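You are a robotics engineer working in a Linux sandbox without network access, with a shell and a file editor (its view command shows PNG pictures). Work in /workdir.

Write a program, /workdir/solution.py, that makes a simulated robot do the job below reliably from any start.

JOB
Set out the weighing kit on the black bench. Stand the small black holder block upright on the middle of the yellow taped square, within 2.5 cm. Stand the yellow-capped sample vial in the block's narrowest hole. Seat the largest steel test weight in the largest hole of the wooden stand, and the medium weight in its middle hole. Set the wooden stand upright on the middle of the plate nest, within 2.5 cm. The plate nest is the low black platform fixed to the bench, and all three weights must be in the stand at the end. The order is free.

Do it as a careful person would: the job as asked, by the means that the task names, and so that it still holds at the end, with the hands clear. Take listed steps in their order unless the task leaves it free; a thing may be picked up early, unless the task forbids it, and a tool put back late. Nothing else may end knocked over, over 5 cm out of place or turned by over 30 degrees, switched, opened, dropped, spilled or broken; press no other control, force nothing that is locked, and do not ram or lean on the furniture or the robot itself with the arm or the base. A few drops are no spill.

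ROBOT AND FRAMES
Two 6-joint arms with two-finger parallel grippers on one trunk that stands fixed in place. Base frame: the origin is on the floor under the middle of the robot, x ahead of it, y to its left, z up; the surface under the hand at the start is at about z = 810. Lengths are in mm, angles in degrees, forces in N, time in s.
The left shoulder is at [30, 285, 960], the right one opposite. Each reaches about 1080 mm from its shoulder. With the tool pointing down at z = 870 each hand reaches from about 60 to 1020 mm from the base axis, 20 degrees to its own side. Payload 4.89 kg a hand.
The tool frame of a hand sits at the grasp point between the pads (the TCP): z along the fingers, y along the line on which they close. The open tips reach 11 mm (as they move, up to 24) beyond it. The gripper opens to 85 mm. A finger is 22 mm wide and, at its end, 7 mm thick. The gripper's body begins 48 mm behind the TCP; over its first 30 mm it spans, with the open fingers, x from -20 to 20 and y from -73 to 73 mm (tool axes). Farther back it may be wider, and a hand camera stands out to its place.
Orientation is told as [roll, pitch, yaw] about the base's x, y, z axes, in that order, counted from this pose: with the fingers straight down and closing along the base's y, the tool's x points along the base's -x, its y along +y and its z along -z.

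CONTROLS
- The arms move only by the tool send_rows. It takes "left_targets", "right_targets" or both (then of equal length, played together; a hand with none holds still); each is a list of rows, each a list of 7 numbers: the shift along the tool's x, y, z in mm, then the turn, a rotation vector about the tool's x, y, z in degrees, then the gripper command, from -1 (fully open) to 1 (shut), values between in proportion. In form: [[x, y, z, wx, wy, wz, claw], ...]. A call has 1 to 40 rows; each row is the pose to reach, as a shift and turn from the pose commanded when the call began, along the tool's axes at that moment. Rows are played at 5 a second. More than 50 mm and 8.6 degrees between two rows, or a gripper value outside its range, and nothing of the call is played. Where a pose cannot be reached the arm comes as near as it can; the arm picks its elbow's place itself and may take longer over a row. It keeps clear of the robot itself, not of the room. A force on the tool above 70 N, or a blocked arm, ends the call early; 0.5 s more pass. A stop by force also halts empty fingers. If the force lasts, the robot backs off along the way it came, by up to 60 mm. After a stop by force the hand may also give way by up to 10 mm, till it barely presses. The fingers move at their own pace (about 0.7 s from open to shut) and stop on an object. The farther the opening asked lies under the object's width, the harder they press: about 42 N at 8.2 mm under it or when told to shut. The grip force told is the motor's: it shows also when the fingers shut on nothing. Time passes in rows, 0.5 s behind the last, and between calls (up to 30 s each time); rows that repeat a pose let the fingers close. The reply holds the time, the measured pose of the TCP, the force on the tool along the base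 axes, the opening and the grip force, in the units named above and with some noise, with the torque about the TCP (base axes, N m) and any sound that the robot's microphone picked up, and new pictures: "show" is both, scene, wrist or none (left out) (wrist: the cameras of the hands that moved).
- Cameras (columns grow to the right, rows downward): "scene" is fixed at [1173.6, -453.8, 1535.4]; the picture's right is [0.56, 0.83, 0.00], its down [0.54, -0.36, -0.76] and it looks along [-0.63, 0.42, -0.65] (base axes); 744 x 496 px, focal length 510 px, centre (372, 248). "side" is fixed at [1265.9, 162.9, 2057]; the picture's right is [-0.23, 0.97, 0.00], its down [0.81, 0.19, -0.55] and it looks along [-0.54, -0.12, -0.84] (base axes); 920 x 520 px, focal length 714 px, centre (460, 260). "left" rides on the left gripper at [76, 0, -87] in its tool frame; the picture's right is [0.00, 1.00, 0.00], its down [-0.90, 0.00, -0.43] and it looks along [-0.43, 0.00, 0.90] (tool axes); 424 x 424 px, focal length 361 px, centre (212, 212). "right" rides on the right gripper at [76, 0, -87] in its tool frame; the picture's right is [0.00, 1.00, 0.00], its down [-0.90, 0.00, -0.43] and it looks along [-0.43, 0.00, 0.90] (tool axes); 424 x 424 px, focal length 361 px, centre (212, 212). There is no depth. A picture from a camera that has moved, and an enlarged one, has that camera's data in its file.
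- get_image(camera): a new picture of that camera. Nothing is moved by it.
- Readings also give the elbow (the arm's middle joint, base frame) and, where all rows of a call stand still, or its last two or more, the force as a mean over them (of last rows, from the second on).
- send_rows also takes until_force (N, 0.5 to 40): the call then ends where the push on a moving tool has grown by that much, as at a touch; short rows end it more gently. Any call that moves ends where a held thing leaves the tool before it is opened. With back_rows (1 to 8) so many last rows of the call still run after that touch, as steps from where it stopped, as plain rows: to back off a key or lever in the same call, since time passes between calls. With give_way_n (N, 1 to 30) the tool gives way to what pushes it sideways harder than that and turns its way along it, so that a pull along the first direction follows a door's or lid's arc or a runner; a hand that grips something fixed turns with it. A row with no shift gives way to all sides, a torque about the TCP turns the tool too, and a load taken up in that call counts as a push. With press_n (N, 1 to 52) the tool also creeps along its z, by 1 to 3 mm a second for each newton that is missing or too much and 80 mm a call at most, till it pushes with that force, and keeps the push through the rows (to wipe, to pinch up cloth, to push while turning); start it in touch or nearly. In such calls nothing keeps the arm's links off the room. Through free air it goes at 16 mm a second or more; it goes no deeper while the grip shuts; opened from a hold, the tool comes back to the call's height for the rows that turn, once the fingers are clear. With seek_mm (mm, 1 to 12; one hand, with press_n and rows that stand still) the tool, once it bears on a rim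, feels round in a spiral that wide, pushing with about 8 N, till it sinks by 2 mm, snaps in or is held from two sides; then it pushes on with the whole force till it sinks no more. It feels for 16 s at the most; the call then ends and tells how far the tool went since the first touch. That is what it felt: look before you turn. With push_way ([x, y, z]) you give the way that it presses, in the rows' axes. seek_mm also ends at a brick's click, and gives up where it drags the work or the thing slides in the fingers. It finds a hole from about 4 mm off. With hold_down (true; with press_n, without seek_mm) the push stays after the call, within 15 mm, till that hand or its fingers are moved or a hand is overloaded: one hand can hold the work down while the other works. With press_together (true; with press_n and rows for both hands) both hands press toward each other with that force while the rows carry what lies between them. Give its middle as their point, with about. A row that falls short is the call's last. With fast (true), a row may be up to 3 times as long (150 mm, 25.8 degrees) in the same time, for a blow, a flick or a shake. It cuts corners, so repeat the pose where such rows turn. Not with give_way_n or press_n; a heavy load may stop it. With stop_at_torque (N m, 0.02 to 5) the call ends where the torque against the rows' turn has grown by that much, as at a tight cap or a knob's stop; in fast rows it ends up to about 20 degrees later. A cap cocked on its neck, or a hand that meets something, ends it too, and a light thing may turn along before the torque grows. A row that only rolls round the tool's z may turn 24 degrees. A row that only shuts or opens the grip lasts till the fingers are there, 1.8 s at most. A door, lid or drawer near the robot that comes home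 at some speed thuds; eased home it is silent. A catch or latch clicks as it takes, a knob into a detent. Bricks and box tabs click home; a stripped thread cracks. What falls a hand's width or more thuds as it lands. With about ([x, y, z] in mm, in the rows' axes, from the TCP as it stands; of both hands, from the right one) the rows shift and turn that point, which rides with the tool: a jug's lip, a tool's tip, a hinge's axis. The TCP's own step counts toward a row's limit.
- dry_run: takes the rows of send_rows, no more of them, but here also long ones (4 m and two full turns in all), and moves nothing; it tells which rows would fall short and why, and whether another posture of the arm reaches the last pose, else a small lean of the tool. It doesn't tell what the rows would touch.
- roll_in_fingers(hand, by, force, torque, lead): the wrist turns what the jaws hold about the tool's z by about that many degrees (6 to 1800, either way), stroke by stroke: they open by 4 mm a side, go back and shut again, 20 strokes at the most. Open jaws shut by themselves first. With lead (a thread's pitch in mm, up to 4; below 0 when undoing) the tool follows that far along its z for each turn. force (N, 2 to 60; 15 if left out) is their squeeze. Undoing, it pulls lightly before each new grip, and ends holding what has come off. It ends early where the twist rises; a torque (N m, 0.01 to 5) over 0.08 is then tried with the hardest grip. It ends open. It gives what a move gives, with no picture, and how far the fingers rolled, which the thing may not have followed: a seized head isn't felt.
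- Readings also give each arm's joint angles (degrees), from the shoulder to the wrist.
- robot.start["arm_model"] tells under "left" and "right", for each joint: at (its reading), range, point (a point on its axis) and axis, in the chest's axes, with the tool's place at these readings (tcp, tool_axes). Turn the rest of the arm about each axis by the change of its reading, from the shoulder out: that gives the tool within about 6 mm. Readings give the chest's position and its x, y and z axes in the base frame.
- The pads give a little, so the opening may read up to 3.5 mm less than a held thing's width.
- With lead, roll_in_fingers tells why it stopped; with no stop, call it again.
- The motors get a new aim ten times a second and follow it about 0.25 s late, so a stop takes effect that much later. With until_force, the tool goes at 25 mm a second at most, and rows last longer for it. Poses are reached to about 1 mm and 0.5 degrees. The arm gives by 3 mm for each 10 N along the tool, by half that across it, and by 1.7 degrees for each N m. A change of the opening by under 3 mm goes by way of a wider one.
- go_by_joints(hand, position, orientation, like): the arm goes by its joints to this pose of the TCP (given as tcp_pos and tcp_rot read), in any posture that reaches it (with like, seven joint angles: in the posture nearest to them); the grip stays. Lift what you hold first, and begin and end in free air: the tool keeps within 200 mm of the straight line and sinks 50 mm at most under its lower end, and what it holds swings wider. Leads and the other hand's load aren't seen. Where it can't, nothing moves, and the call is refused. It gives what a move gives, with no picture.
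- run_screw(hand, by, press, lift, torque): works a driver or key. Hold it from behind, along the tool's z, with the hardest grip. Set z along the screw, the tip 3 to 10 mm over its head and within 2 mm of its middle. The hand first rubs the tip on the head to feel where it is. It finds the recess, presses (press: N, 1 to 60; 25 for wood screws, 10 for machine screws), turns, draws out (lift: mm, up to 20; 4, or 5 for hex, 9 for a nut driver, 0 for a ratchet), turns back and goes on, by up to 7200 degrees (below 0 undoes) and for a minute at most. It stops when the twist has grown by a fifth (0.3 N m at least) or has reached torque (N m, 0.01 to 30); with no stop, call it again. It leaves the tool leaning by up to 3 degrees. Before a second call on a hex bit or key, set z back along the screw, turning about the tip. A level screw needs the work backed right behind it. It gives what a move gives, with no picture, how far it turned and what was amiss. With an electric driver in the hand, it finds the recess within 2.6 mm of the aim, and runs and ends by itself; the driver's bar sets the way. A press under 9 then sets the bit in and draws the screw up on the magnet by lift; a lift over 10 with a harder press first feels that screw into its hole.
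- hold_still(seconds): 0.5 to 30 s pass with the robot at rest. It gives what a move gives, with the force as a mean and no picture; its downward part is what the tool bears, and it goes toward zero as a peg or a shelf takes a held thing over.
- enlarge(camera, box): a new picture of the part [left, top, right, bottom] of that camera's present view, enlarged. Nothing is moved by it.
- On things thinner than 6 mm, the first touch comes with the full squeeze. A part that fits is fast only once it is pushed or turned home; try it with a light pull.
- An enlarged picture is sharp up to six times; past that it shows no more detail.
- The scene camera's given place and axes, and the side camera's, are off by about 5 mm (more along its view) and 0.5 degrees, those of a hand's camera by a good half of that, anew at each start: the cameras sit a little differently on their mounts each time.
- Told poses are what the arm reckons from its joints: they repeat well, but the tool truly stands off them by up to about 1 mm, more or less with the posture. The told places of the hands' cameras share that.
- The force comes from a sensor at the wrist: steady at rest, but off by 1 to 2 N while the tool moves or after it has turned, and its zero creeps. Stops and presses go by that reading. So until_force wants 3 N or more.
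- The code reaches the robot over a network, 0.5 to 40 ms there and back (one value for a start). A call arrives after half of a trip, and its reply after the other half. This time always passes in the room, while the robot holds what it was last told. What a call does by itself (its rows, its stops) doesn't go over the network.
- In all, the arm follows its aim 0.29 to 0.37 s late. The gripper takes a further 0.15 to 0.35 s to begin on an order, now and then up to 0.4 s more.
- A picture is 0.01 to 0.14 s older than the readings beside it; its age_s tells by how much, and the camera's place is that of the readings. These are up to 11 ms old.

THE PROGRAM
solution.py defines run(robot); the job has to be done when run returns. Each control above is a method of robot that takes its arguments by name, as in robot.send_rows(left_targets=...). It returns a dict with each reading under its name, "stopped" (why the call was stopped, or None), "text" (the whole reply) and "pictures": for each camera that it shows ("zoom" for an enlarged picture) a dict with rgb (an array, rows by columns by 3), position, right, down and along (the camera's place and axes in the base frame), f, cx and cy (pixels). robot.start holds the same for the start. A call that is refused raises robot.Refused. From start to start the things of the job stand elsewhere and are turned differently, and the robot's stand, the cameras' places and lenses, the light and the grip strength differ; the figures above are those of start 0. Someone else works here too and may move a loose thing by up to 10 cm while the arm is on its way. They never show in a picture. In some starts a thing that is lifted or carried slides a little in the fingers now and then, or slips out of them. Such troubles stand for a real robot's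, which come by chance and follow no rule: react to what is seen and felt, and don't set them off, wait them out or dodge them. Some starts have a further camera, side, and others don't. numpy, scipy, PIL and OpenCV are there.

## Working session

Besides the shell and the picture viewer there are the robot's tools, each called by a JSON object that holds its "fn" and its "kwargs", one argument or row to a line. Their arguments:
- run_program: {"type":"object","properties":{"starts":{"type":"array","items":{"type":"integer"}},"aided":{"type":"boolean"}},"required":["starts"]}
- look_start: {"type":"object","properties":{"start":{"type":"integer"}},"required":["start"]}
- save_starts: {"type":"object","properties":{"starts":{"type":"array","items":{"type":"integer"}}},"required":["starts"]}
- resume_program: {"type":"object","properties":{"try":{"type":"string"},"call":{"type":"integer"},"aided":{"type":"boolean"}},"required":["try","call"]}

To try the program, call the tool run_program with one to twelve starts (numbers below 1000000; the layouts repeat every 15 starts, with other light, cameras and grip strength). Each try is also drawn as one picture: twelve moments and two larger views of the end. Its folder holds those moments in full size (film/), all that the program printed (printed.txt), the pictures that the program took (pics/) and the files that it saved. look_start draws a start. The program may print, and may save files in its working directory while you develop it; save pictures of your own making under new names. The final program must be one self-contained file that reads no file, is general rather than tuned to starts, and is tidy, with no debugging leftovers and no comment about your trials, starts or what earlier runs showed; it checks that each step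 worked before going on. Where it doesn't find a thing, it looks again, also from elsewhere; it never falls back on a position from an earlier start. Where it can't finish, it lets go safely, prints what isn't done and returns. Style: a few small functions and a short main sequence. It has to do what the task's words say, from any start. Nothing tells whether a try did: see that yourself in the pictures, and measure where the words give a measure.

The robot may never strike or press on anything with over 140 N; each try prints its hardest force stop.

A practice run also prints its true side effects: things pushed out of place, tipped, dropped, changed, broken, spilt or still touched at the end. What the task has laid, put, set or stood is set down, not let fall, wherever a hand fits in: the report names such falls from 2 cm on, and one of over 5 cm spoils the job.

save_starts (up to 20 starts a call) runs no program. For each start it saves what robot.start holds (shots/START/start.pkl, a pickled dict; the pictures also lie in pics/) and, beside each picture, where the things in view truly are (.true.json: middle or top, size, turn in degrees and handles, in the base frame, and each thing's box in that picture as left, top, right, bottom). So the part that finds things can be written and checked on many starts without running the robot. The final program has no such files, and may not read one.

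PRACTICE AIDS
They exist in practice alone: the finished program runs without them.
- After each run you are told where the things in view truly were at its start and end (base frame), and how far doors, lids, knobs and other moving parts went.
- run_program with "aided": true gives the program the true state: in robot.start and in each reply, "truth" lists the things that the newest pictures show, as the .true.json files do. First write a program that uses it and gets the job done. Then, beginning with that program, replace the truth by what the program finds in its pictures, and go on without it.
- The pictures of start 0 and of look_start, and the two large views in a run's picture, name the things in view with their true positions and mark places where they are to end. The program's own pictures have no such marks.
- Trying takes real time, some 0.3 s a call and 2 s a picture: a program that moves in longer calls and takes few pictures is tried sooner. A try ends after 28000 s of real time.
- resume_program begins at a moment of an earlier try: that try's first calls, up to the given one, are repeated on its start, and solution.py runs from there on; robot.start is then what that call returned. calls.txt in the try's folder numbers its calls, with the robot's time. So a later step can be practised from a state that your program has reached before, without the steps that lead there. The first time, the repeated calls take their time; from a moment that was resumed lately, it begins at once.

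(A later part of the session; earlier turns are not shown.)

View /workdir/dev/a.png

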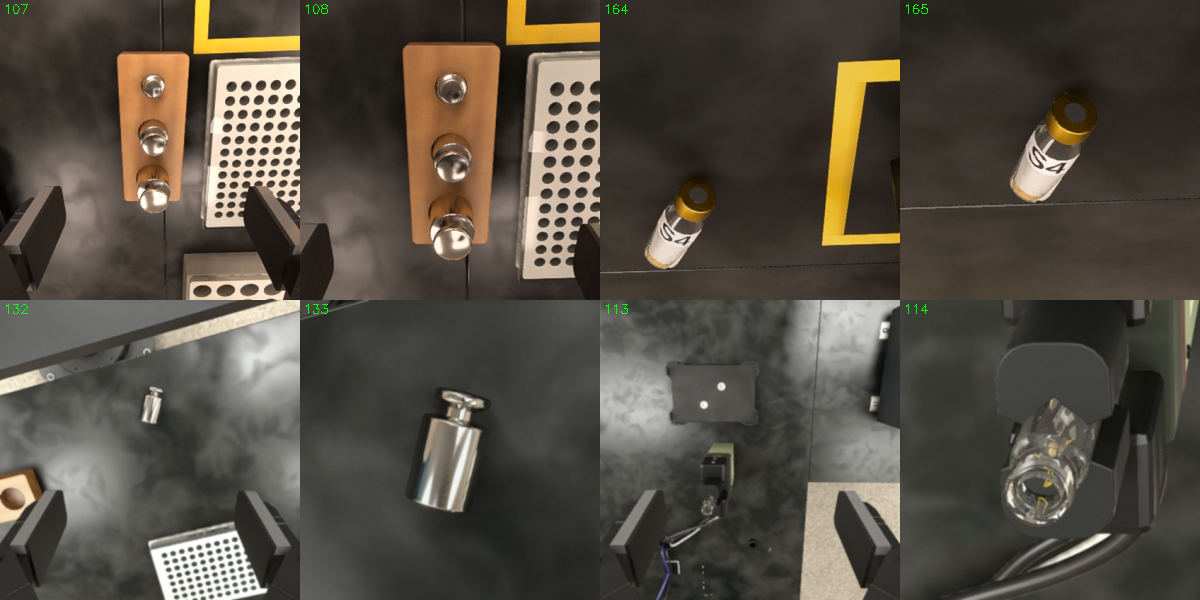

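```bash
cd /workdir/dev; ls; wc -l main.py; sed -n 1,420p main.py
```

```text
a.png
aided1.py
b.png
boxes.py
build.sh
cal.pkl
cal.py
cal2.pkl
cal2.py
collect1.py
core1.py
d2.py
data.py
dbg.py
drop.py
ed.py
errs.py
ev.pkl
ev.py
fp.py
lay.py
lib0.py
log.sh
m0.png
m1.png
m2.png
main.py
main_v1.py
mc.py
mc1.txt
mc2.txt
meas.py
o1
o2
odd.sh
ov.py
rank.py
rank2.py
scores.py
sheet.py
t.py
t1.py
t2.py
t3.py
t4.py
truth.py
vis1.py
vis2.py
wrap.py
846 main.py
"""Sets out the weighing kit: weights into the stand, stand onto the nest, block onto the square, vial into the block.

A pose is [x, y, z, yaw, tilt] in the base frame (mm, degrees): of the TCP for a hand, of the foot's middle for a thing.
Things are found by fitting their edges to the pictures of the hand cameras.
"""
import functools
import itertools
from dataclasses import dataclass, replace

import cv2
import numpy as np
from scipy import ndimage
from scipy.spatial.transform import Rotation

BENCH = 810.0
OPEN = 85.0
SLACK = 16.0
LIFT = 72.0
UP = np.array([0.0, 0.0, 1.0])
FINGERS_DOWN = np.diag([-1.0, 1.0, -1.0])
CAMERA = np.array([76.0, 0.0, -87.0])

# Keep-out boxes of the bench's fixed equipment, from the taped square: x, y, half length, half width, height, yaw.
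EQUIPMENT = [
    (217, -332, 48, 84, 340, 0),  # plate hotel
    (366, 173, 41, 19, 130, 0), (359, 173, 28, 12, 177, 0), (475, 122, 85, 16, 48, -55),  # vial clamp and hoses
    (250, 620, 125, 230, 115, 0),  # control panel
    (800, -120, 150, 110, 45, 0), (790, -335, 180, 130, 340, 0), (850, -90, 150, 120, 450, 0),  # balance
    (800, 130, 130, 110, 130, 0), (590, 55, 80, 20, 22, 0),  # shaker and lead
]


class Trouble(Exception):
    """A step did not work out."""


# ---------------------------------------------------------------- poses

def turn(yaw, tilt=0.0):
    return Rotation.from_euler("yz", np.stack(np.broadcast_arrays(tilt, yaw), -1), degrees=True).as_matrix()


def tool_axes(pose):
    return turn(pose[..., 3], pose[..., 4]) @ FINGERS_DOWN


def attached(pose, local):
    """A pose that is told from a thing's foot and yaw, in the base frame."""
    return np.r_[pose[:3] + turn(pose[3]) @ local[:3], (pose[3] + local[3] + 180) % 360 - 180, local[4]]


def raised(pose, mm):
    return pose + [0, 0, mm, 0, 0]


def hovering(pose):
    """The pose from which the fingers slide down over a thing."""
    return pose + np.r_[-60 * tool_axes(pose)[:2, 2], 60, 0, 0]


def viewing(point, distance, yaw, tilt):
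    """The hand's pose that shows a point in the part of the picture that the fingers leave free."""
    return np.r_[point[:3] - turn(yaw, tilt) @ FINGERS_DOWN @ (CAMERA + distance * turn(0, -15) @ UP), yaw, tilt]


def apart(a, b):
    return np.linalg.norm(a[:3] - b[:3])


def steps(corners, mm=30.0, degrees=7.0):
    """Short steps along a way; the last pose comes twice so that the arm settles."""
    path = []
    for a, b in zip(corners, corners[1:]):
        count = max(apart(a, b) / mm, np.linalg.norm((b - a)[3:]) / degrees)
        path.extend(np.linspace(a, b, int(np.ceil(count)) + 1)[1:])
    return np.array(path + [corners[-1]])


# ---------------------------------------------------------------- things
# An edge point is x, y, z, its direction, its shade (1 brighter inside, -1 darker, 0 either) and 1 if seen by its yellow.

def ring(x, y, z, radius, shade, count, arc=180):
    angles = np.radians(arc * ((2 * np.arange(count) + 1) / count - 1))
    return [(x + radius * c, y + radius * s, z, -s, c, 0, shade, 0) for c, s in zip(np.cos(angles), np.sin(angles))]


def stroke(a, b, shade, count):
    way = np.subtract(b, a) / np.linalg.norm(np.subtract(b, a))
    return [(*point, *way, shade, 0) for point in np.linspace(a, b, count + 2)[1:-1]]


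def frame(x, y, z, shade, count):
    corners = [(x, y, z), (-x, y, z), (-x, -y, z), (x, -y, z)]
    return [edge for i in range(4) for edge in stroke(corners[i - 1], corners[i], shade, count)]


def flanks(radius, low, high, count, shade=0):
    return stroke((0, radius, low), (0, radius, high), shade, count) + stroke((0, -radius, high), (0, -radius, low), shade, count)


def band(radius, low, high, count):
    return ring(0, 0, low, radius, 1, count, 45) + ring(0, 0, high, radius, -1, count, 45)


def yellow(edges):
    return [(*edge[:7], 1) for edge in edges]


@dataclass(eq=False)
class Thing:
    name: str
    size: tuple
    edges: list
    lying_edges: list = None  # round things only
    base: "Thing" = None  # what it belongs on or in; the square and the nest are fixed and have none
    seat: tuple = (0, 0, 0)  # where its foot belongs, in the frame of the base
    sure: float = 0.58  # the match from which it counts as seen
    within: float = 5.0  # how far from the seat it may be seen and still count as placed
    hold: tuple = (0, 0, 0)  # where the finger tips go, in its own frame

    @property
    def round(self):
        return self.lying_edges is not None

    @property
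    def depth(self):
        return self.base.size[2] - self.seat[2]

    def middle(self, pose):
        return pose[:3] + turn(*pose[3:]) @ UP * self.size[2] / 2

    def pose(self, middle, yaw, tilt):
        return np.r_[middle - turn(yaw, tilt) @ UP * self.size[2] / 2, yaw, tilt]

    def resting(self, place, level, yaw=0, tilt=0):
        """The pose in which it stands or lies on a level, with its middle over a place."""
        return self.pose(np.r_[place[:2], level + self.size[0 if tilt else 2] / 2], yaw, tilt)

    def box(self, pose):
        middle, half = self.middle(pose), abs(turn(0, pose[4])) @ self.size / 2 + 2
        return (*middle[:2], *half[:2], middle[2] + half[2], pose[3])


def weight(name, width, height, along, tips):
    radius, shoulder = width / 2, 0.76 * height
    upright = (ring(0, 0, height - 1.2, 0.8 * radius, 1, 16) + ring(0, 0, shoulder, radius, 1, 20, 120)
               + ring(0, 0, 0.5, radius, 0, 4, 80) + flanks(radius, 0, shoulder, 4))
    lying = (flanks(radius, 0, shoulder, 3) + flanks(0.76 * radius, 0, shoulder, 6, 1) + flanks(0.3 * radius, 0.8 * height, 0.88 * height, 2)
             + band(radius, 0.3, shoulder, 6) + band(0.8 * radius, 0.91 * height, 0.99 * height, 4))
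    return Thing(name, (width, width, height), upright, lying, STAND, (along, 0, 6), hold=(0, 0, tips))


SQUARE = Thing("taped square", (106, 106, 0), yellow(frame(53, 53, 0, 1, 8) + frame(45, 45, 0, -1, 8)))
NEST = Thing("plate nest", (129, 87, 29),
             ring(13.5, 13.5, 29, 5.4, 1, 24) + ring(-13.5, -13.5, 29, 5.4, 1, 24) + frame(62.5, 41.5, 29, 0, 5))
STAND = Thing("wooden stand", (104, 42, 16),
              yellow(frame(52, 21, 16, 1, 12)) + ring(-32.3, 0, 16, 12, -1, 16) + ring(3, 0, 16, 10, -1, 16)
              + ring(-32.3, 0, 43.8, 8.8, 0, 8) + ring(3, 0, 34.8, 7.2, 0, 8) + ring(34.3, 0, 27.8, 5.2, 0, 8),
              base=NEST, seat=(0, 0, 29), within=8, hold=(-10, 0, 3))
BLOCK = Thing("holder block", (46, 51, 53),
              ring(8, -7.1, 52, 10.5, -1, 20) + ring(-12.5, 13.9, 52, 8, -1, 16) + ring(-12.8, -13.7, 52, 4.2, -1, 16)
              + ring(14.2, 15.3, 52, 4.2, -1, 16) + frame(23, 25.5, 53, 0, 5),
              base=SQUARE, within=15, hold=(0, 0, 20))
VIAL_EDGES = ring(0, 0, 45.7, 6.5, 1, 16) + ring(0, 0, 1, 7.3, 0, 4, 80) + flanks(7.3, 1, 31, 4)
VIAL = Thing("sample vial", (15, 15, 46), VIAL_EDGES + yellow(ring(0, 0, 45.7, 6.5, 1, 16)),
             flanks(5.9, 3, 20, 5) + yellow(flanks(6.3, 39, 46, 3) + band(6.5, 38.7, 46, 5) + band(6, 1.5, 5, 3)),
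             base=BLOCK, seat=(-12.5, 13.9, 25), sure=0.72, hold=(0, 0, 27))
LARGE = weight("largest weight", 22, 39, -32.3, 13)
MEDIUM = weight("medium weight", 18, 30, 3, 12)
SMALL = weight("small weight", 13, 23, 34.3, 11)
OTHER_VIAL = replace(VIAL, name="other vial", edges=VIAL_EDGES)
KIT = [LARGE, MEDIUM, SMALL, STAND, BLOCK, VIAL]


# ---------------------------------------------------------------- seeing

def sample(image, pixels, border=cv2.BORDER_CONSTANT):
    grid = (pixels.reshape(len(pixels), -1, 2) - 0.5).astype(np.float32)
    return cv2.remap(image, grid, None, cv2.INTER_LINEAR, borderMode=border).reshape(pixels.shape[:-1] + image.shape[2:])


def slopes(layers):
    return np.stack([ndimage.gaussian_filter(layers, (1, 1, 0), order) for order in ((0, 1, 0), (1, 0, 0))], -1)


def agreement(slope, normal, shade):
    """Near 1 where a clear edge runs as expected, near -1 where one crosses it, 0 where there is none."""
    across = slope[..., 0] * normal[..., 0] + slope[..., 1] * normal[..., 1]
    total = slope[..., 0] ** 2 + slope[..., 1] ** 2
    return np.where(shade * across < 0, 0, 2 * across**2 - total) / (total + 1)


def fit(gaps, spread):
    """The small change that closes the gaps best, ignoring outliers; spread is how large each part is likely to be."""
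    now = gaps(np.zeros(len(spread)))
    rates = np.array([now - gaps(0.01 * unit) for unit in np.eye(len(spread))]).T / 0.01
    trust = np.ones(len(now))
    for _ in range(8):
        change = np.linalg.solve(rates.T * trust @ rates + np.diag(np.power(spread, -2.0)), rates.T * trust @ now)
        trust = 1 / (1 + (2 * (now - rates @ change)) ** 2)
    return change


class View:
    """A picture, as brightness and yellowness, with its camera."""

    def __init__(self, picture, mount_error=np.zeros(6), opening=None, cast=None):
        self.picture, self.focal, self.centre = picture, picture["f"], np.array([picture["cx"], picture["cy"]])
        self.correct(mount_error)
        rgb = picture["rgb"].astype(np.float32) + 1
        self.cast = np.median(rgb / rgb.mean(2, keepdims=True), (0, 1)) if cast is None else cast
        red, green, blue = (rgb / self.cast).transpose(2, 0, 1)
        layers = np.dstack([rgb.mean(2), (np.minimum(red, green) - blue).clip(0)])
        contrast = np.linalg.norm(slopes(layers), axis=3)
        self.layers = layers / np.maximum(3 * np.median(contrast, (0, 1)), np.float32([1, 3]))
        self.slope = slopes(self.layers)
        self.clear = np.ones_like(red)
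        if opening is not None:
            down, aside = (np.indices(red.shape) - self.centre[::-1, None, None]) / self.focal
            self.clear[(down > 0.12) & (abs(aside) > 0.32) if opening > 80 else down > 0.045] = 0
        self.busy = cv2.GaussianBlur(self.clear * (contrast[..., 0] > 10), (0, 0), 8)

    def correct(self, mount_error):
        axes = np.array([self.picture[name] for name in ("right", "down", "along")])
        self.position = self.picture["position"] + mount_error[:3] @ axes
        self.axes = Rotation.from_rotvec(mount_error[3:], degrees=True).as_matrix() @ axes

    def project(self, points):
        local = (points - self.position) @ self.axes.T
        return self.centre + self.focal * local[..., :2] / local[..., 2:].clip(1)

    def outline(self, thing, pose, project=None):
        """Where the thing's edges fall in the picture, their normals there, and the edges in the base frame."""
        edges, axes = np.array(thing.lying_edges if pose[4] else thing.edges), turn(*pose[3:])
        if thing.round:
            x, y, _ = (self.position - pose[:3]) @ axes
            axes = axes @ turn(np.degrees(np.arctan2(y, x)))
        edges[:, :3] = pose[:3] + edges[:, :3] @ axes.T
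        pixels, onward = (project or self.project)(np.array([edges[:, :3], edges[:, :3] + 0.1 * edges[:, 3:6] @ axes.T]))
        normals = (onward - pixels)[:, ::-1] * [1, -1]
        return pixels, normals / (np.linalg.norm(normals, axis=1, keepdims=True) + 1e-9), edges

    def shows(self, thing, pose):
        return sample(self.clear, self.outline(thing, pose)[0]).mean() > 0.8

    def slope_at(self, edges, pixels):
        return np.where(edges[:, 7:], sample(self.slope[:, :, 1], pixels), sample(self.slope[:, :, 0], pixels))

    def match(self, thing, pose):
        """How much of the thing's outline the picture bears out, up to 1."""
        pixels, normals, edges = self.outline(thing, pose)
        slope = self.slope_at(edges, np.array([pixels - normals, pixels, pixels + normals]))
        seen = sample(self.clear, pixels)
        return agreement(slope, normals, edges[:, 6]).max(0) @ seen / max(seen.sum(), 0.8 * len(seen))

    def snap(self, thing, pose, reach):
        """Finds the picture's edges near the outline; returns a function that tells how far a pose is off them."""
        pixels, normals, edges = self.outline(thing, pose)
        offsets, shade = np.linspace(-reach, reach, 21)[:, None], edges[:, 6]

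        def across(shift):
            return (self.slope_at(edges, pixels + shift[..., None] * normals) * normals).sum(2)

        def gaps(other, bloom=0.0):
            return trust * (((pixels - self.outline(thing, other)[0]) * normals).sum(1) + best + bloom * shade)

        strength = np.where(shade, (shade * across(offsets)).clip(0), abs(across(offsets)))
        best = offsets[(strength * (1 - 0.5 * (offsets / reach) ** 2)).argmax(0), 0]
        before, peak, after = across(best + [[-1], [0], [1]])
        best += ((after - before) / (4 * peak - 2 * before - 2 * after + 1e-9)).clip(-0.7, 0.7)
        trust = sample(self.clear, pixels) * strength.max(0) / np.hypot(strength.max(0), 2)
        return gaps

    def refine(self, thing, pose):
        free = np.eye(5)[[0, 1] if thing.round and not pose[4] else [0, 1, 3]]
        for reach in (3, 2, 1.5):
            gaps = self.snap(thing, pose, reach)
            pose = pose + fit(lambda change: gaps(pose + change @ free), [5] * len(free)) @ free
        return pose

    def search(self, thing, around, radius, count):
        """The likeliest poses near a given one, with scores: slides the outline over a plan view at the thing's top."""
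        middle, grain = thing.middle(around), apart(self.position, around) / self.focal
        cell = max(grain, thing.size[0] / 60, radius / (140 if around[4] else 90))
        level = around[2] + (0 if around[4] else thing.size[2])
        inner, rim = int(radius / cell), int(np.linalg.norm(thing.size) / cell)
        ticks = cell * np.arange(-inner - rim, inner + rim + 1)
        pixels = self.project(np.stack(np.broadcast_arrays(middle[0] + ticks, middle[1] - ticks[:, None], level), -1))
        plan = sample(cv2.GaussianBlur(self.layers, (0, 0), 0.5 * cell / grain), pixels, cv2.BORDER_REPLICATE)
        slope = slopes(plan) * sample(self.clear, pixels)[..., None, None] / 2

        def flatten(points):
            rays = points - self.position
            return (self.position + rays * (level - self.position[2]) / rays[..., 2:] - middle)[..., :2] * [1, -1] / cell

        @functools.cache
        def response(shade, layer, angle):
            return agreement(slope[:, :, int(layer)], np.float32([np.cos(angle), np.sin(angle)]), np.float32(shade))

        yaws = [0] if thing.round and not around[4] else range(0, 360, 5)
        poses = [thing.pose(middle, yaw, around[4]) for yaw in yaws]
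        scores = np.zeros((len(poses), 2 * inner + 1, 2 * inner + 1), np.float32)
        for score, pose in zip(scores, poses):
            cells, normals, edges = self.outline(thing, pose, flatten)
            cells = cells.round().astype(int).clip(-rim, rim) + rim
            angles = np.round(np.arctan2(normals[:, 1], normals[:, 0]) * 12 / np.pi) * np.pi / 12
            usable = np.flatnonzero(abs(edges[:, 2] - level) < 15)
            for (x, y), angle, edge in zip(cells[usable], angles[usable], edges[usable]):
                score += response(*edge[6:], angle)[y:y + len(score), x:x + len(score)]
            score /= len(usable)
        peaks = np.argwhere(scores == ndimage.maximum_filter(scores, 7, mode="wrap"))
        return [(scores[k, i, j], poses[k] + [cell * (j - inner), cell * (inner - i), 0, 0, 0])
                for k, i, j in peaks[np.argsort(-scores[tuple(peaks.T)])[:count]]]

    def measure(self, thing, around, radius):
        """The best match and its exact pose near a given one."""
        poses = [self.refine(thing, pose) for _, pose in self.search(thing, around, radius, 3)]
        return max(((self.match(thing, pose), pose) for pose in poses), key=lambda found: found[0])


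def reconcile(views, poses):
    """The camera's shift and turn on its mount that make several views of the taped square agree, and the square's pose."""
    poses = [pose - [0, 0, 0, 90 * round((pose[3] - poses[0][3]) / 90), 0] for pose in poses]
    first = poses[0]

    def square(state):
        for view in views:
            view.correct(state[:6])
        return first + [state[6], state[7], 0, state[8], 0]

    for reach in (6, 3, 2):
        snaps = [view.snap(SQUARE, pose, reach) for view, pose in zip(views, poses)]
        state = fit(lambda x: np.concatenate([gaps(square(x), x[9]) for gaps in snaps]), [3, 3, 3, 0.3, 0.3, 0.3, 20, 20, 5, 1])
        poses = [square(state)] * len(views)
    return state[:6], poses[0]


# ---------------------------------------------------------------- moving

def tip_reach(opening):
    return np.interp(opening, [0, 20, 35, 55, 70, 85], [24.3, 24.5, 23.4, 20.3, 16.5, 11.2])


def hand_balls(poses, opening, load=()):
    """Balls (x, y, z, radius) that cover the fingers, the gripper, its camera and its load at each pose."""
    half, tip = opening / 2, tip_reach(opening)
    balls = [(0, 0, -85, 40), (0, 0, -120, 45), (-45, 0, -85, 28), (80, 0, -98, 27), *load]
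    for s in (-1, 1):
        balls += [(x, s * (half + 4), tip - back, 5) for x in (-6, 6) for back in (5, 14)]
        balls += [(0, s * (half + 7), tip - 28, 13), (0, s * (half + 17), tip - 48, 17), (0, s * 55, -68, 21)]
    balls = np.repeat([balls], len(poses), 0)
    balls[..., :3] = poses[:, None, :3] + balls[..., :3] @ tool_axes(poses).transpose(0, 2, 1)
    return balls


def arm_balls(side, poses):
    """Balls that cover the arm's links at each pose, and how much is left of its reach (mm) or of its wrist's range (degrees)."""
    sign = 1 if side == "right" else -1
    base, axes = np.array([60.0, -420.0 * sign, 960.0]), tool_axes(poses)
    along = axes[:, :, 2]
    wrist = poses[:, :3] - 242 * along - base
    heading = np.arctan2(wrist[:, 1], wrist[:, 0]) - sign * np.arcsin(134 / np.hypot(*wrist.T[:2]).clip(134))
    ahead = np.stack([np.cos(heading), np.sin(heading), 0 * heading], -1)
    inward = sign * np.cross(UP, ahead)
    link = sign * np.cross(along, inward)
    link /= np.linalg.norm(link, axis=1, keepdims=True)
    knuckle = wrist - 100 * link
    out, up = (knuckle * ahead).sum(1), knuckle[:, 2]
    span = np.hypot(out, up)
    rise = np.arctan2(up, out) + np.arccos(((425**2 + span**2 - 392**2) / (850 * span)).clip(-1, 1))
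    elbow = 425 * (np.cos(rise)[:, None] * ahead + np.sin(rise)[:, None] * UP)
    roll = np.degrees(np.arccos(-(axes[:, :, 0] * link).sum(1).clip(-1, 1)))
    links = [(138 * inward, elbow + 138 * inward, 58, 8), (elbow, elbow + 140 * inward, 63, 3),
             (0 * inward, 160 * inward, 68, 3), (elbow + 7 * inward, knuckle - 127 * inward, 50, 11),
             (knuckle - 147 * inward, knuckle, 50, 5), (knuckle, wrist + 10 * link, 50, 3),
             (wrist - 20 * along, wrist + 90 * along, 48, 4)]
    balls = [np.c_[base + point, np.full(len(a), radius)] for a, b, radius, count in links for point in np.linspace(a, b, count)]
    return np.stack(balls, 1), np.min([815 - span, span - 135, out, 174 - roll], 0)


def box_gap(balls, boxes):
    x, y, half_length, half_width, top, yaw = np.array(boxes, float).T
    dx, dy, c, s = balls[..., 0:1] - x, balls[..., 1:2] - y, np.cos(np.radians(yaw)), np.sin(np.radians(yaw))
    outside = np.stack([abs(c * dx + s * dy) - half_length, abs(c * dy - s * dx) - half_width, balls[..., 2:3] - top])
    return (np.linalg.norm(outside.clip(0), axis=0) + outside.max(0).clip(None, 0) - balls[..., 3:]).min((1, 2))


def ball_gap(a, b):
    a, b = a[:, :, None], b[:, None]
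    return (np.linalg.norm(a[..., :3] - b[..., :3], axis=-1) - a[..., 3] - b[..., 3]).min((1, 2))


def length(way):
    return np.linalg.norm(np.diff(way, axis=0) * [1, 1, 1, 2, 2], axis=1).sum()


def find_way(start, goal, clear):
    """A clear way between two poses: straight, over the top, or where trees of ways grown from both ends meet."""
    ends = [goal + [0, 0, 0, wrap, 0] for wrap in (-360, 0, 360) if abs(goal[3] + wrap - start[3]) < 360]
    plain = []
    for end, z in itertools.product(ends, max(start[2], goal[2]) + np.array([0, 20, 45, 90, 180])):
        a, b = raised(start, z - start[2]), raised(end, z - end[2])
        plain += [[start, end], [start, a, b, end], [start, a, end], [start, b, end]]
    for way in filter(clear, sorted(plain, key=length)):
        return way
    trees, random = ([[start]], [[end] for end in ends]), np.random.default_rng(0)
    for count in range(1500):
        aim = random.uniform([250, -700, BENCH + 100, start[3] - 360, -35], [1000, 700, 1400, start[3] + 360, 65])
        branches = [None, None]
        for side, stride in ((count % 2, 80), (1 - count % 2, 3000)):
            branch = min(trees[side], key=lambda way: length([way[-1], aim]))
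            aim = branch[-1] + (aim - branch[-1]) * min(1, stride / length([branch[-1], aim]))
            if not clear([branch[-1], aim]):
                break
            branches[side] = branch + [aim]
            trees[side].append(branches[side])
        else:
            return shortened(branches[0] + branches[1][-2::-1], clear)
    raise Trouble("the arm has no clear way")
```

```bash
cd /workdir/dev; sed -n 420,900p main.py
```

```text
def shortened(way, clear):
    onward = next((i for i in range(len(way) - 1, 1, -1) if clear([way[0], way[i]])), 1)
    return way[:1] + shortened(way[onward:], clear) if way else []


class Arm:
    def __init__(self, robot, side):
        self.robot, self.side, self.reply, self.other = robot, side, robot.start, None
        self.rest = np.array([420, 400 if side == "left" else -400, 1330, 0, 0.0])
        self.asked, self.load, self.mount_error = OPEN, [], np.zeros(6)

    def read(self, name):
        return np.array(self.reply[f"{self.side}_{name}"])

    @property
    def pose(self):
        return np.r_[self.read("tcp_pos"), self.read("tcp_rot")[[2, 1]]]

    def holds(self, width):
        return abs(self.read("opening") - width) < 0.13 * width

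    def view(self):
        picture = self.robot.get_image(camera=self.side)["pictures"][self.side]
        return View(picture, self.mount_error, self.read("opening"))

    def close_up(self, view, thing, pose):
        middle, side = thing.middle(pose), len(view.clear)
        half = min(side / 2, view.focal * (np.linalg.norm(thing.size) / 2 + 20) / apart(middle, view.position))
        centre = view.project(middle).clip(half, side - half)
        reply = self.robot.enlarge(camera=self.side, box=[int(edge) for edge in np.r_[centre - half, centre + half]])
        return View(reply["pictures"]["zoom"], self.mount_error, self.read("opening"), view.cast)

    def room(self, poses, boxes, opening=None):
        """The least distance from the boxes and from the robot itself at each pose; -inf where it can't be reached."""
        arm, spare = arm_balls(self.side, poses)
        hand = hand_balls(poses, opening) if opening else hand_balls(poses, self.read("opening"), self.load)
        both, parked = np.hstack([arm, hand]), arm_balls(self.other.side, self.other.rest[None])[0]
        gaps = [box_gap(both, boxes), ball_gap(both, parked), ball_gap(hand, arm[:, :22]), spare - 2]
        return np.where(spare > 0, np.min(gaps, 0), -np.inf)

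    def follow(self, path, **options):
        """Plays the poses; returns whether that went without a stop."""
        for part in np.split(path, range(40, len(path), 40)):
            axes = Rotation.from_euler("xyz", self.read("tcp_rot"), degrees=True).as_matrix() @ FINGERS_DOWN
            shifts = (part[:, :3] - self.read("tcp_pos")) @ axes
            turns = Rotation.from_matrix(axes.T @ tool_axes(part)).as_rotvec(degrees=True)
            rows = np.c_[shifts, turns, np.full(len(part), 1 - 2 * self.asked / OPEN)]
            self.reply = self.robot.send_rows(**{f"{self.side}_targets": rows.tolist()}, **options)
            if self.reply["stopped"]:
                return False
        return True

    def line(self, goal, mm, **options):
        start = self.pose
        start[3] += 360 * np.round((goal[3] - start[3]) / 360)
        return self.follow(steps([start, goal], mm), **options)

    def feel(self, *legs):
        """Goes along the legs (goal, step in mm) until a touch is felt twice; returns whether the way was free."""
        return all(any(self.line(goal, mm, until_force=4.5) for _ in range(2)) for goal, mm in legs)

    def travel(self, goal, boxes):
        """Goes to a pose round the boxes, keeping farther from them the farther it is from either end."""
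        ends = np.array([self.pose, goal])
        at_ends = self.room(ends, boxes).clip(-50, 5) - 3

        def clear(way):
            poses = steps(way, 12, 4)
            margin = at_ends + np.linalg.norm(poses[:, None, :3] - ends[:, :3], axis=2) / 15
            return all(self.room(poses, boxes) > margin.min(1, initial=12))

        if not self.follow(steps(find_way(*ends, clear))) or apart(self.pose, goal) > 6:
            raise Trouble(self.reply["stopped"] or f"the {self.side} arm fell short")

    def grip(self, opening):
        self.asked = min(OPEN, opening)
        self.reply = self.robot.send_rows(**{f"{self.side}_targets": [[0] * 6 + [1 - 2 * self.asked / OPEN]] * 2})

    def let_go(self, width):
        self.grip(width + SLACK)
        self.line(hovering(self.pose), 10)
        self.load = []
        self.grip(OPEN)


# ---------------------------------------------------------------- the job

def lying_grasps(thing):
    """Ways to hold a toppled thing: aslant, so that it can be tipped upright, or from above, to lay it where it can."""
    width, _, length = thing.size
    yield 0, np.r_[[22, 0, 2 - width / 2] + turn(180, -35) @ [11, 0, tip_reach(width)], 180, -35], width
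    for yaw, between in ((0, width), (180, width), (90, length), (270, length)):
        yield 200 + between, np.r_[(length if yaw % 180 else 0.8 * length) / 2, 0, 2 - width / 2 + tip_reach(between), yaw, 0], between


def upright_grasps(thing):
    """Ways to hold a thing: a cost, the TCP's pose from the thing's foot, and the width between the pads."""
    skews = (0, -10, 10, -20, 20) if thing is BLOCK else (0,)
    tilts = (0, 15, 25, 35, 45, 55, 65, -15, -25, -35) if thing is BLOCK else (0, 15, -15, 30, -30)
    for yaw, skew, tilt in itertools.product(range(0, 360, {STAND: 180, BLOCK: 90}.get(thing, 15)), skews, tilts):
        width = thing.size[yaw % 180 == 0]
        tips = thing.hold + UP * 11 * abs(np.sin(np.radians(tilt)))
        cost = 2 * abs(skew) + abs(tilt) * (1 if thing is BLOCK else 3) + 30 * (tilt < 0)
        yield cost, np.r_[tips + turn(yaw + skew, tilt) @ UP * tip_reach(width), yaw + skew, tilt], width


def cheapest(options, complaint):
    cost, *choice = min(options, key=lambda option: option[0], default=[np.inf])
    if cost == np.inf:
        raise Trouble(complaint)
    return choice


class Job:
    def __init__(self, robot):
        self.robot, self.arms = robot, [Arm(robot, "left"), Arm(robot, "right")]
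        self.arms[0].other, self.arms[1].other = self.arms[::-1]
        self.arm = self.arms[0]  # the one at work; the other is parked
        self.places, self.views = {}, {}  # where, and in which view, each thing was seen last
        self.origins = {}  # the place on the bench from which each thing was taken, with a view of it
        self.blocked = []  # poses that the fingers could not get to
        self.moves = 0

    def boxes(self, handled=None, floor=32):
        """What to keep clear of, apart from the handled thing and its contents. The floor covers low labware."""
        x, y = self.places[SQUARE][:2]
        boxes = [(0, 0, 3000, 3000, BENCH + floor, 0), (0, 0, 45, 45, 2500, 0), *np.add(EQUIPMENT, [x, y, 0, 0, BENCH, 0])]
        apart_from = [SQUARE, handled, *self.contents(handled)]
        return boxes + [thing.box(pose) for thing, pose in self.places.items() if thing not in apart_from]

    def goal(self, thing):
        return attached(self.places[thing.base], np.r_[thing.seat, 0, 0])

    def seated(self, thing):
        return apart(self.places[thing], self.goal(thing)) < thing.within

    def contents(self, base):
        return [thing for thing in KIT if thing.base is base and {thing, base} <= self.places.keys() and self.seated(thing)]

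    def go(self, arm, pose, held=None):
        if arm is not self.arm:
            self.park()
        self.arm = arm
        arm.travel(pose, self.boxes(held))

    def park(self):
        if apart(self.arm.pose, self.arm.rest) > 20:
            self.arm.travel(self.arm.rest, self.boxes())

    def get_bearings(self):
        """Draws the arms back, finds the taped square and checks the hand cameras on it."""
        for arm in self.arms:
            y, z = arm.pose[1:3]
            if not arm.follow(steps([arm.pose, np.r_[430, y, z + 20, 0, 0], np.r_[400, y, 1200, 0, 0], arm.rest])):
                raise Trouble(f"the {arm.side} arm could not draw back")
        for camera in sorted(self.robot.start["pictures"], key=lambda name: name != "scene"):
            view = View(self.robot.get_image(camera=camera)["pictures"][camera])
            (score, pose), = view.search(SQUARE, np.array([600, 0, BENCH, 0, 0]), 550, 1)
            if score > 0.4:
                self.places[SQUARE] = pose
                self.arms = [arm for arm in self.arms if self.calibrate(arm)]
                return
        raise Trouble("no camera shows the taped square")

    def calibrate(self, arm):
        views, poses, point = [], [], self.places[SQUARE][:3] + 110 * UP
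        for yaw in (-90, 0, 90):
            if arm.room(np.r_[point, yaw, 0][None], self.boxes())[0] > 5:
                self.go(arm, np.r_[point, yaw, 0])
                view = arm.view()
                score, pose = view.measure(SQUARE, self.places[SQUARE], 50)
                if score > 0.3:
                    views.append(view)
                    poses.append(pose)
        if len(views) < 2:
            return False
        arm.mount_error, self.places[SQUARE] = reconcile(views, poses)
        self.views[SQUARE] = views[0]
        return True

    def look_over(self, point, distance, held=None):
        """Brings a hand camera over a point; a hand that holds something keeps it upright."""
        options = []
        for arm in [self.arm] if held else self.arms:
            tilts = [arm.pose[4]] if held else (10, 0, -15, 30, 45)
            poses = np.array([viewing(point, distance, yaw, tilt) for yaw in range(-180, 180, 15) for tilt in tilts])
            options += [(12 * abs(pose[4] - 10) + apart(pose, arm.pose) / 3 + abs(pose[3] - arm.pose[3]) + 100 * (arm is not self.arm), arm, pose)
                        for pose in poses[arm.room(poses, self.boxes(held)) > 15]]
        if options:
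            self.go(*cheapest(options, ""), held)
        return bool(options)

    def level(self, thing, place):
        """The height of what a thing would rest on at a place."""
        if thing.base in self.places and apart(place[:2], self.goal(thing)[:2]) < thing.within + 3:
            return self.goal(thing)[2]
        ball = np.array([[[*place[:2], 0, 0]]])
        return max([BENCH] + [pose[2] + under.size[2] for under, pose in self.places.items()
                              if not under.round and under.size[1] > thing.size[1] and box_gap(ball, [under.box(pose)]) < -2])

    def note(self, thing, pose):
        """Remembers a thing's new place; what is seated in it goes along."""
        contents = self.contents(thing)
        self.places[thing] = pose
        self.places.update({other: self.goal(other) for other in contents})

    def examine(self, close, thing, guess):
        """The best match and pose of a thing near a guess in a close-up, at the height that its place calls for."""
        score, pose = close.measure(thing, guess, 16)
        middle = thing.middle(pose)
        resting = thing.resting(middle, self.level(thing, middle), *pose[3:])
        return (score, pose) if abs(resting[2] - pose[2]) < 1 else close.measure(thing, resting, 20)

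    def guesses(self, thing, view, around):
        """Where a thing may be in a view: its last place, then the likeliest ones, upright and toppled."""
        radius = 0.65 * apart(view.position, around)
        if thing in self.places:
            yield self.places[thing]
        upright = view.search(thing, thing.resting(around, BENCH), radius, 5 if thing.round else 2)
        yield from (pose for score, pose in upright if score > (0.42 if thing.round else 0.32))
        if thing.round and thing in self.places:
            yield from (pose for score, pose in view.search(thing, thing.resting(around, BENCH, tilt=90), radius, 4) if score > 0.38)

    def spot(self, thing, view, around):
        """Tries each guess in a close-up, and notes the first that fits the thing better than any look-alike."""
        rivals = {LARGE, MEDIUM, SMALL, OTHER_VIAL} - {thing} if thing.base is STAND else ()
        for guess in self.guesses(thing, view, around):
            if view.shows(thing, guess):
                close = self.arm.close_up(view, thing, guess)
                score, pose = self.examine(close, thing, guess)
                at_home = thing.base in self.places and apart(pose, self.goal(thing)) < thing.within and not pose[4]
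                if score > 0.44 if at_home else score > thing.sure and all(self.examine(close, rival, pose)[0] < score for rival in rivals):
                    self.note(thing, pose)
                    self.views[thing] = view
                    return True
        return False

    def sweep(self, things, held=None):
        """Goes over the bench, and once more from nearer if need be; returns the things that it did not find."""
        for distance, xs, ys in ((420, (-190, 40, 260, 470), (220, 0, -220)), (300, (-260, -70, 140, 360, 560), range(-400, 401, 200))):
            for point in (self.places[SQUARE][:3] + [x, y, 0] for i, x in enumerate(xs) for y in ys[::(-1) ** i]):
                if things and self.look_over(point, distance, held):
                    view = self.arm.view()
                    things = [thing for thing in things if not self.spot(thing, view, point)]
        return things

    def find(self, thing, held=None):
        """Looks for a thing from here, then from above its last place, then all over the bench."""
        if thing in self.places:
            place, view = self.places[thing], self.arm.view()
            if view.shows(thing, place) and self.spot(thing, view, place):
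                return
            if any(self.look_over(place, distance, held) and self.spot(thing, self.arm.view(), place) for distance in (250, 350)):
                return
        if self.sweep([thing], held):
            raise Trouble(f"the {thing.name} was not found")

    def in_place(self, thing):
        """Looks afresh whether a thing is where it belongs."""
        if thing.base not in self.places:
            self.find(thing.base)
        self.places.setdefault(thing, self.goal(thing))
        if thing.base in KIT and apart(self.places[thing], self.goal(thing)) < 40:
            self.find(thing.base)
        self.find(thing)
        return self.seated(thing)

    def tightness(self, arm, pose, width, thing, view):
        """A cost for how little room the open hand has at a pose; inf where it doesn't fit."""
        room = arm.room(np.array([pose, hovering(pose), raised(pose, LIFT + thing.depth)]), self.boxes(thing, 0), width + SLACK)
        if room.min() < 0:
            return np.inf
        balls = hand_balls(pose[None], width + SLACK)[0]
        clutter = sample(view.busy, view.project(np.c_[balls[:, :2], np.full(len(balls), BENCH + 18)]))
        return 15 * clutter @ (balls[:, 2] - balls[:, 3] < BENCH + 52) + (20 - room).clip(0).sum()

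    def releases(self, arm, thing, grasp, width):
        """The hand's poses that put a thing, so held, into its place, each with a cost."""
        if self.places[thing][4]:
            return list(self.rightings(arm, thing, grasp, width))
        turns = range(0, 360, 180 if STAND in (thing, thing.base) else 15)
        poses = [attached(self.goal(thing) + [0, 0, 0, yaw - grasp[3], 0], grasp) for yaw in turns]
        return [(self.tightness(arm, raised(pose, 5), width, thing, self.views[thing.base]), pose) for pose in poses]

    def rightings(self, arm, thing, grasp, width):
        """The same for a toppled thing: it is stood up, best where it came from, or laid there ready for that."""
        here = thing.middle(self.places[thing]), self.views[thing]
        _, aslant, _ = next(lying_grasps(thing))
        for (cost, spot, view), yaw in itertools.product([(0, *self.origins.get(thing, here)), (80, *here)], range(0, 360, 15)):
            level = self.level(thing, spot)
            if grasp[4]:
                poses = [attached(thing.resting(spot, level, yaw), np.r_[turn(0, -90) @ grasp[:3], 180, grasp[4] + 90])]
            else:
                poses = [attached(thing.resting(spot, level, yaw, 90), local) for local in (grasp, aslant)]
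            yield cost + sum(self.tightness(arm, pose, width, thing, view) for pose in poses), poses[0]

    def plan(self, thing):
        """The arm, grasp and width that suit both taking the thing and putting it down."""
        place, putting, options = self.places[thing], {}, []
        for arm, (cost, grasp, width) in itertools.product(self.arms, (lying_grasps if place[4] else upright_grasps)(thing)):
            pose, kind = attached(place, grasp), (arm, grasp[4])
            cost += 300 * sum(apart(pose, tried) < 25 and abs(np.sin(np.radians(pose[3] - tried[3]))) < 0.6 for tried in self.blocked)
            cost += self.tightness(arm, pose, width, thing, self.views[thing]) + 0.2 * abs(pose[3]) + 0.03 * apart(pose, arm.rest)
            if cost < np.inf and kind not in putting:
                putting[kind] = min(cost for cost, _ in self.releases(arm, thing, grasp, width))
            options.append((cost + putting.get(kind, 0), arm, grasp, width))
        return cheapest(options, f"no room to take the {thing.name}")

    def stays(self, thing, held=None):
        """Looks at a thing again; returns whether it is, seen from here, where it was before."""
        before, eye = self.places[thing], self.arm.pose
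        self.find(thing, held)
        now = self.places[thing]
        return apart(eye, self.arm.pose) < 3 and apart(before, now) < 5 and np.allclose(turn(*before[3:]), turn(*now[3:]), atol=0.1)

    def approach(self, thing):
        """Brings a hand over a thing, anew if the thing has been moved meanwhile."""
        for _ in range(5):
            arm, grasp, width = self.plan(thing)
            place = self.places[thing]
            if place[4]:
                self.look_over(thing.middle(place), 220)
            else:
                self.go(arm, hovering(attached(place, grasp)))
            if self.stays(thing):
                self.go(arm, hovering(attached(self.places[thing], grasp)))
                return grasp, width
        raise Trouble(f"the {thing.name} does not keep its place")

    def take(self, thing, grasp, width):
        arm, pose = self.arm, attached(self.places[thing], grasp)
        arm.grip(width + SLACK * (2 if thing is BLOCK else 1))
        if not arm.feel((0.9 * pose + 0.1 * hovering(pose), 5), (pose, 3)):
            self.blocked.append(pose)
            raise Trouble(f"the fingers met something on their way to the {thing.name}")
        arm.grip(width - 9)
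        if not (arm.holds(width) and arm.line(raised(pose, LIFT), 8) and arm.holds(width)):
            raise Trouble(f"the {thing.name} is not in the fingers")
        arm.load = load_balls(thing, grasp)

    def aim(self, thing, grasp, width):
        """The pose for putting the held thing into its place; a loose base is looked at again on the way."""
        arm, base, steady = self.arm, thing.base, thing.base not in KIT or self.places[thing][4]
        for _ in range(5):
            options = [(cost + 0.3 * abs(pose[3] - arm.pose[3]), pose) for cost, pose in self.releases(arm, thing, grasp, width)]
            pose, = cheapest(options, f"no room to put down the {thing.name}")
            if steady:
                return pose
            self.go(arm, viewing(raised(self.places[base], base.size[2]), 215, *pose[3:]), thing)
            steady = self.stays(base, held=thing)
        raise Trouble(f"the {base.name} does not keep its place")

    def lower(self, thing, pose, width, depth=0):
        """Lowers the held thing until it bears; on the rim of a hole it feels its way in."""
        arm = self.arm
        self.go(arm, raised(pose, LIFT + depth), thing)
        arm.feel((raised(pose, depth + 8), 5), (raised(pose, depth + 3), 2), (raised(pose, -5), 1.5))
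        if depth and arm.holds(width) and arm.pose[2] - pose[2] > 0.6 * depth:
            arm.follow(np.array([arm.pose] * 3), press_n=4, seek_mm=3, push_way=(-UP @ tool_axes(pose)).tolist())
            if arm.holds(width) and arm.pose[2] - pose[2] > 0.8 * depth:
                raise Trouble(f"the {thing.name} did not go into its hole")
        if not arm.holds(width):
            raise Trouble(f"the {thing.name} slipped out")

    def transfer(self, thing):
        """Takes a thing to its place, or back to where it was if it can't be placed."""
        grasp, width = self.approach(thing)
        arm, place = self.arm, self.places[thing]
        self.moves += 1
        if place[2] == BENCH:
            self.origins[thing] = place, self.views[thing]
        try:
            self.take(thing, grasp, width)
            self.lower(thing, self.aim(thing, grasp, width), width, 0 if place[4] else thing.depth)
        except Trouble:
            if arm.holds(width):
                self.lower(thing, attached(place, grasp), width)
            raise
        finally:
            if arm.load:
                yaw = arm.pose[3] - grasp[3]
                foot = arm.pose[:3] - tool_axes(arm.pose) @ (grasp[:3] @ tool_axes(grasp))
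                self.note(thing, thing.resting(foot, self.level(thing, foot), yaw))
            arm.let_go(width)

    def set_out(self, thing):
        """Puts a thing in its place unless it is there; returns whether it is there in the end."""
        set_down = True
        try:
            for _ in range(10):
                if self.in_place(thing) and (set_down or thing.round):
                    return True
                set_down = attempt(self.transfer, thing)
        except Trouble as trouble:
            print(trouble)
        return False


def attempt(step, *arguments):
    try:
        step(*arguments)
        return True
    except Trouble as trouble:
        print(trouble)
        return False


def load_balls(thing, grasp):
    """Balls in the tool's frame that cover a held thing's foot, even if it slides down in the fingers."""
    length, width, _ = np.maximum(0, np.divide(thing.size, 2) - 8)
    points = np.array([(x, y, -11) for x in np.linspace(-length, length, 4) for y in (-width, width)])
    return [(*point, 14) for point in (points - grasp[:3]) @ tool_axes(grasp)]


def run(robot):
    job, left = Job(robot), KIT
    if attempt(job.get_bearings):
        attempt(job.sweep, [STAND, NEST, BLOCK, VIAL, LARGE, MEDIUM])
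        for _ in range(4):
            job.moves = 0
            left = [thing for thing in KIT if not job.set_out(thing)]
            if not job.moves:
                break
        attempt(job.park)
    print("Not in place: " + ", ".join(thing.name for thing in left) if left else "The weighing kit is set out.")
```

```bash
cd /workdir/dev; cat wrap.py; cat build.sh; cat drop.py; cat log.sh; cat odd.sh; cat ed.py; ls ../runs | tail -30; df -h /workdir
```

```text
# ======== development logging
import pickle, traceback
np.set_printoptions(precision=1, suppress=True, linewidth=200)
NAMES = {'largest weight': 'hundred gram test weight', 'medium weight': 'fifty gram test weight', 'small weight': 'twenty gram test weight', 'wooden stand': 'test weight stand',
         'holder block': 'vial holder block', 'sample vial': 'sample vial', 'taped square': 'yellow taped square', 'plate nest': 'plate nest'}
class Spy:
    def __init__(s, robot): s.r, s.T, s.pics, s.n, s.t = robot, {}, [], 0, 0; s.see(robot.start)
    def see(s, r):
        s.t = r.get('time_s', s.t)
        for t in r.get('truth') or []:
            if t['name'] == 'sample vial' and t['foot_top_z'] == [813, 859] and t['yaw'] in (-71, -102, -104): continue
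            s.T[t['name']] = t
    def true(s, thing):
        t = s.T.get(NAMES.get(thing.name))
        return np.r_[t.get('centre', t.get('top'))[:2], t.get('foot_top_z', [810])[0], t['yaw'], t.get('tilt', 0)] if t else ''
    def __getattr__(s, name):
        a = getattr(s.r, name)
        if name in ('start', 'Refused'): return a
        def call(**k):
            r = a(**k); s.n += 1; s.see(r); assert s.n < 1000
            if r.get('stopped'): say('   stop:', r['stopped'][:100])
            if 'thud' in r.get('text', ''): say('   THUD')
            return r
        return call
def say(*a): print(f'[{SPY.n} {SPY.t:.0f}s]', *a)
def after(cls, name, report):
    f = getattr(cls, name)
    def g(self, *a, **k):
        r = f(self, *a, **k); report(self, r, *a, **k); return r
    setattr(cls, name, g)
def keep(arm, v, *a):
    SPY.pics.append(dict(v.picture, tag=a[1].name if a else 'full', guess=a[2].copy() if a else None, err=arm.mount_error, cast=v.cast, opening=float(arm.read('opening')), T=dict(SPY.T), pose=arm.pose, arm=arm.side, n=SPY.n))
after(Arm, 'view', keep); after(Arm, 'close_up', keep)
after(Job, 'examine', lambda j, r, c, t, g: say(f'     pic {len(SPY.pics)-1} {t.name} {r[0]:.2f}', r[1]))
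after(Job, 'spot', lambda j, r, t, *a: say('  spot', t.name, j.places[t] if r else 'NO', 'true', SPY.true(t)) if r or t in j.places else 0)
after(Job, 'plan', lambda j, r, t: say('PLAN', t.name, r[0].side, attached(j.places[t], r[1]), r[1]))
after(Job, 'calibrate', lambda j, r, a: say('CAL', a.side, r, a.mount_error))
after(Job, 'lower', lambda j, r, t, p, *a: say('LOWERED', t.name, 'off', (j.arm.pose - p)[:3], 'open', j.arm.read('opening'), j.arm.read('grasp_force'), 'F', j.arm.read('wrist_force'), 'true', SPY.true(t)))
after(Arm, 'grip', lambda a, r, o: say('  grip', o, a.read('opening'), a.pose) if o < 85 else 0)
_travel = Arm.travel
def travel(a, goal, boxes):
    try: _travel(a, goal, boxes)
    except Trouble: say('TRAVEL', a.side, a.pose, goal, a.read('joint angles'), [l for l in a.reply['text'].split(chr(10)) if 'reach' in l]); raise
Arm.travel = travel
_run = run
def run(robot):
    global SPY
    SPY = Spy(robot)
    try: _run(SPY)
    except Exception: print('CRASH', traceback.format_exc())
    finally:
        pickle.dump(SPY.pics, open('pics.pkl', 'wb')); print(' ' * 3000, end='')
cd /workdir/dev; cat main.py wrap.py $1 > ../solution.py; python3 -c "import sys; sys.path.insert(0,'..'); import solution"

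# ======== recovery test: lets each thing fall once somewhere on its way
DROPPED = set(); HELD = [None]
after(Job, 'take', lambda j, r, t, *a: HELD.__setitem__(0, t))
_follow = Arm.follow
def follow(a, path, **k):
    t = HELD[0]; rng = np.random.default_rng(int(abs(a.pose[0]) * 1000))
    if a.load and t not in DROPPED and len(path) > 4 and not k:
        DROPPED.add(t)
        _follow(a, path[:rng.integers(2, len(path))])
        if t.round: a.line(a.pose + [0, 0, -15, 0, 35 if a.pose[4] < 10 else -35], 30)
        say('DROP', t.name, a.pose); a.grip(t.size[1] + 12); a.reply['stopped'] = 'test drop'
        return False
    return _follow(a, path, **k)
Arm.follow = follow
# brief log of a run
grep -v "  pic \|  grip \|CAL\|stop: stopped in row .*force on the tool changed" /workdir/runs/$1/printed.txt | tr -s ' ' | sed 's/ weight//; s/wooden //; s/holder //; s/sample //; s/\[ /[/g; s/ \]/]/g; s/; the commanded.*//' | cut -c1-${2:-150}
# only the unusual lines of runs
for d in /workdir/runs/$1*; do echo "== $(basename $d)"; sh /workdir/dev/log.sh $(basename $d) ${2:-130} | grep -v " spot [a-z ]* \[\|kit is set\|^ $" | grep -v "PLAN .* 0\.\]$" | awk '/LOWERED/{match($0,/off \[[^]]*\]/); split(substr($0,RSTART+5,RLENGTH-6),o," "); if (o[3]<2 && o[3]>-2 && o[1]*o[1]+o[2]*o[2]<2) next} {k=$0; sub(/^\[[0-9]+ [0-9]+s\]/,"",k); if (k!=p) print; p=k}' | sed 's/stop: stopped in row 3 .* it sank.*/SEEK/'; done
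def edit(path,*pairs):
    s=open(path).read()
    for a,b in zip(pairs[::2],pairs[1::2]):
        assert s.count(a)==1,(a,s.count(a)); s=s.replace(a,b)
    open(path,'w').write(s)
008_start18
008_start19
008_start2
009_start0
009_start5
010_start0
010_start1
010_start2
010_start3
010_start4
010_start5
011_start1
012_start1
013_start1
014_start1
014_start10
014_start6
014_start7
014_start8
014_start9
015_start11
015_start12
015_start13
015_start14
015_start15
015_start7
016_start16
016_start17
016_start18
016_start19
Filesystem      Size  Used Avail Use% Mounted on
/dev/vda        252G  4.6G   77G   6% /
```

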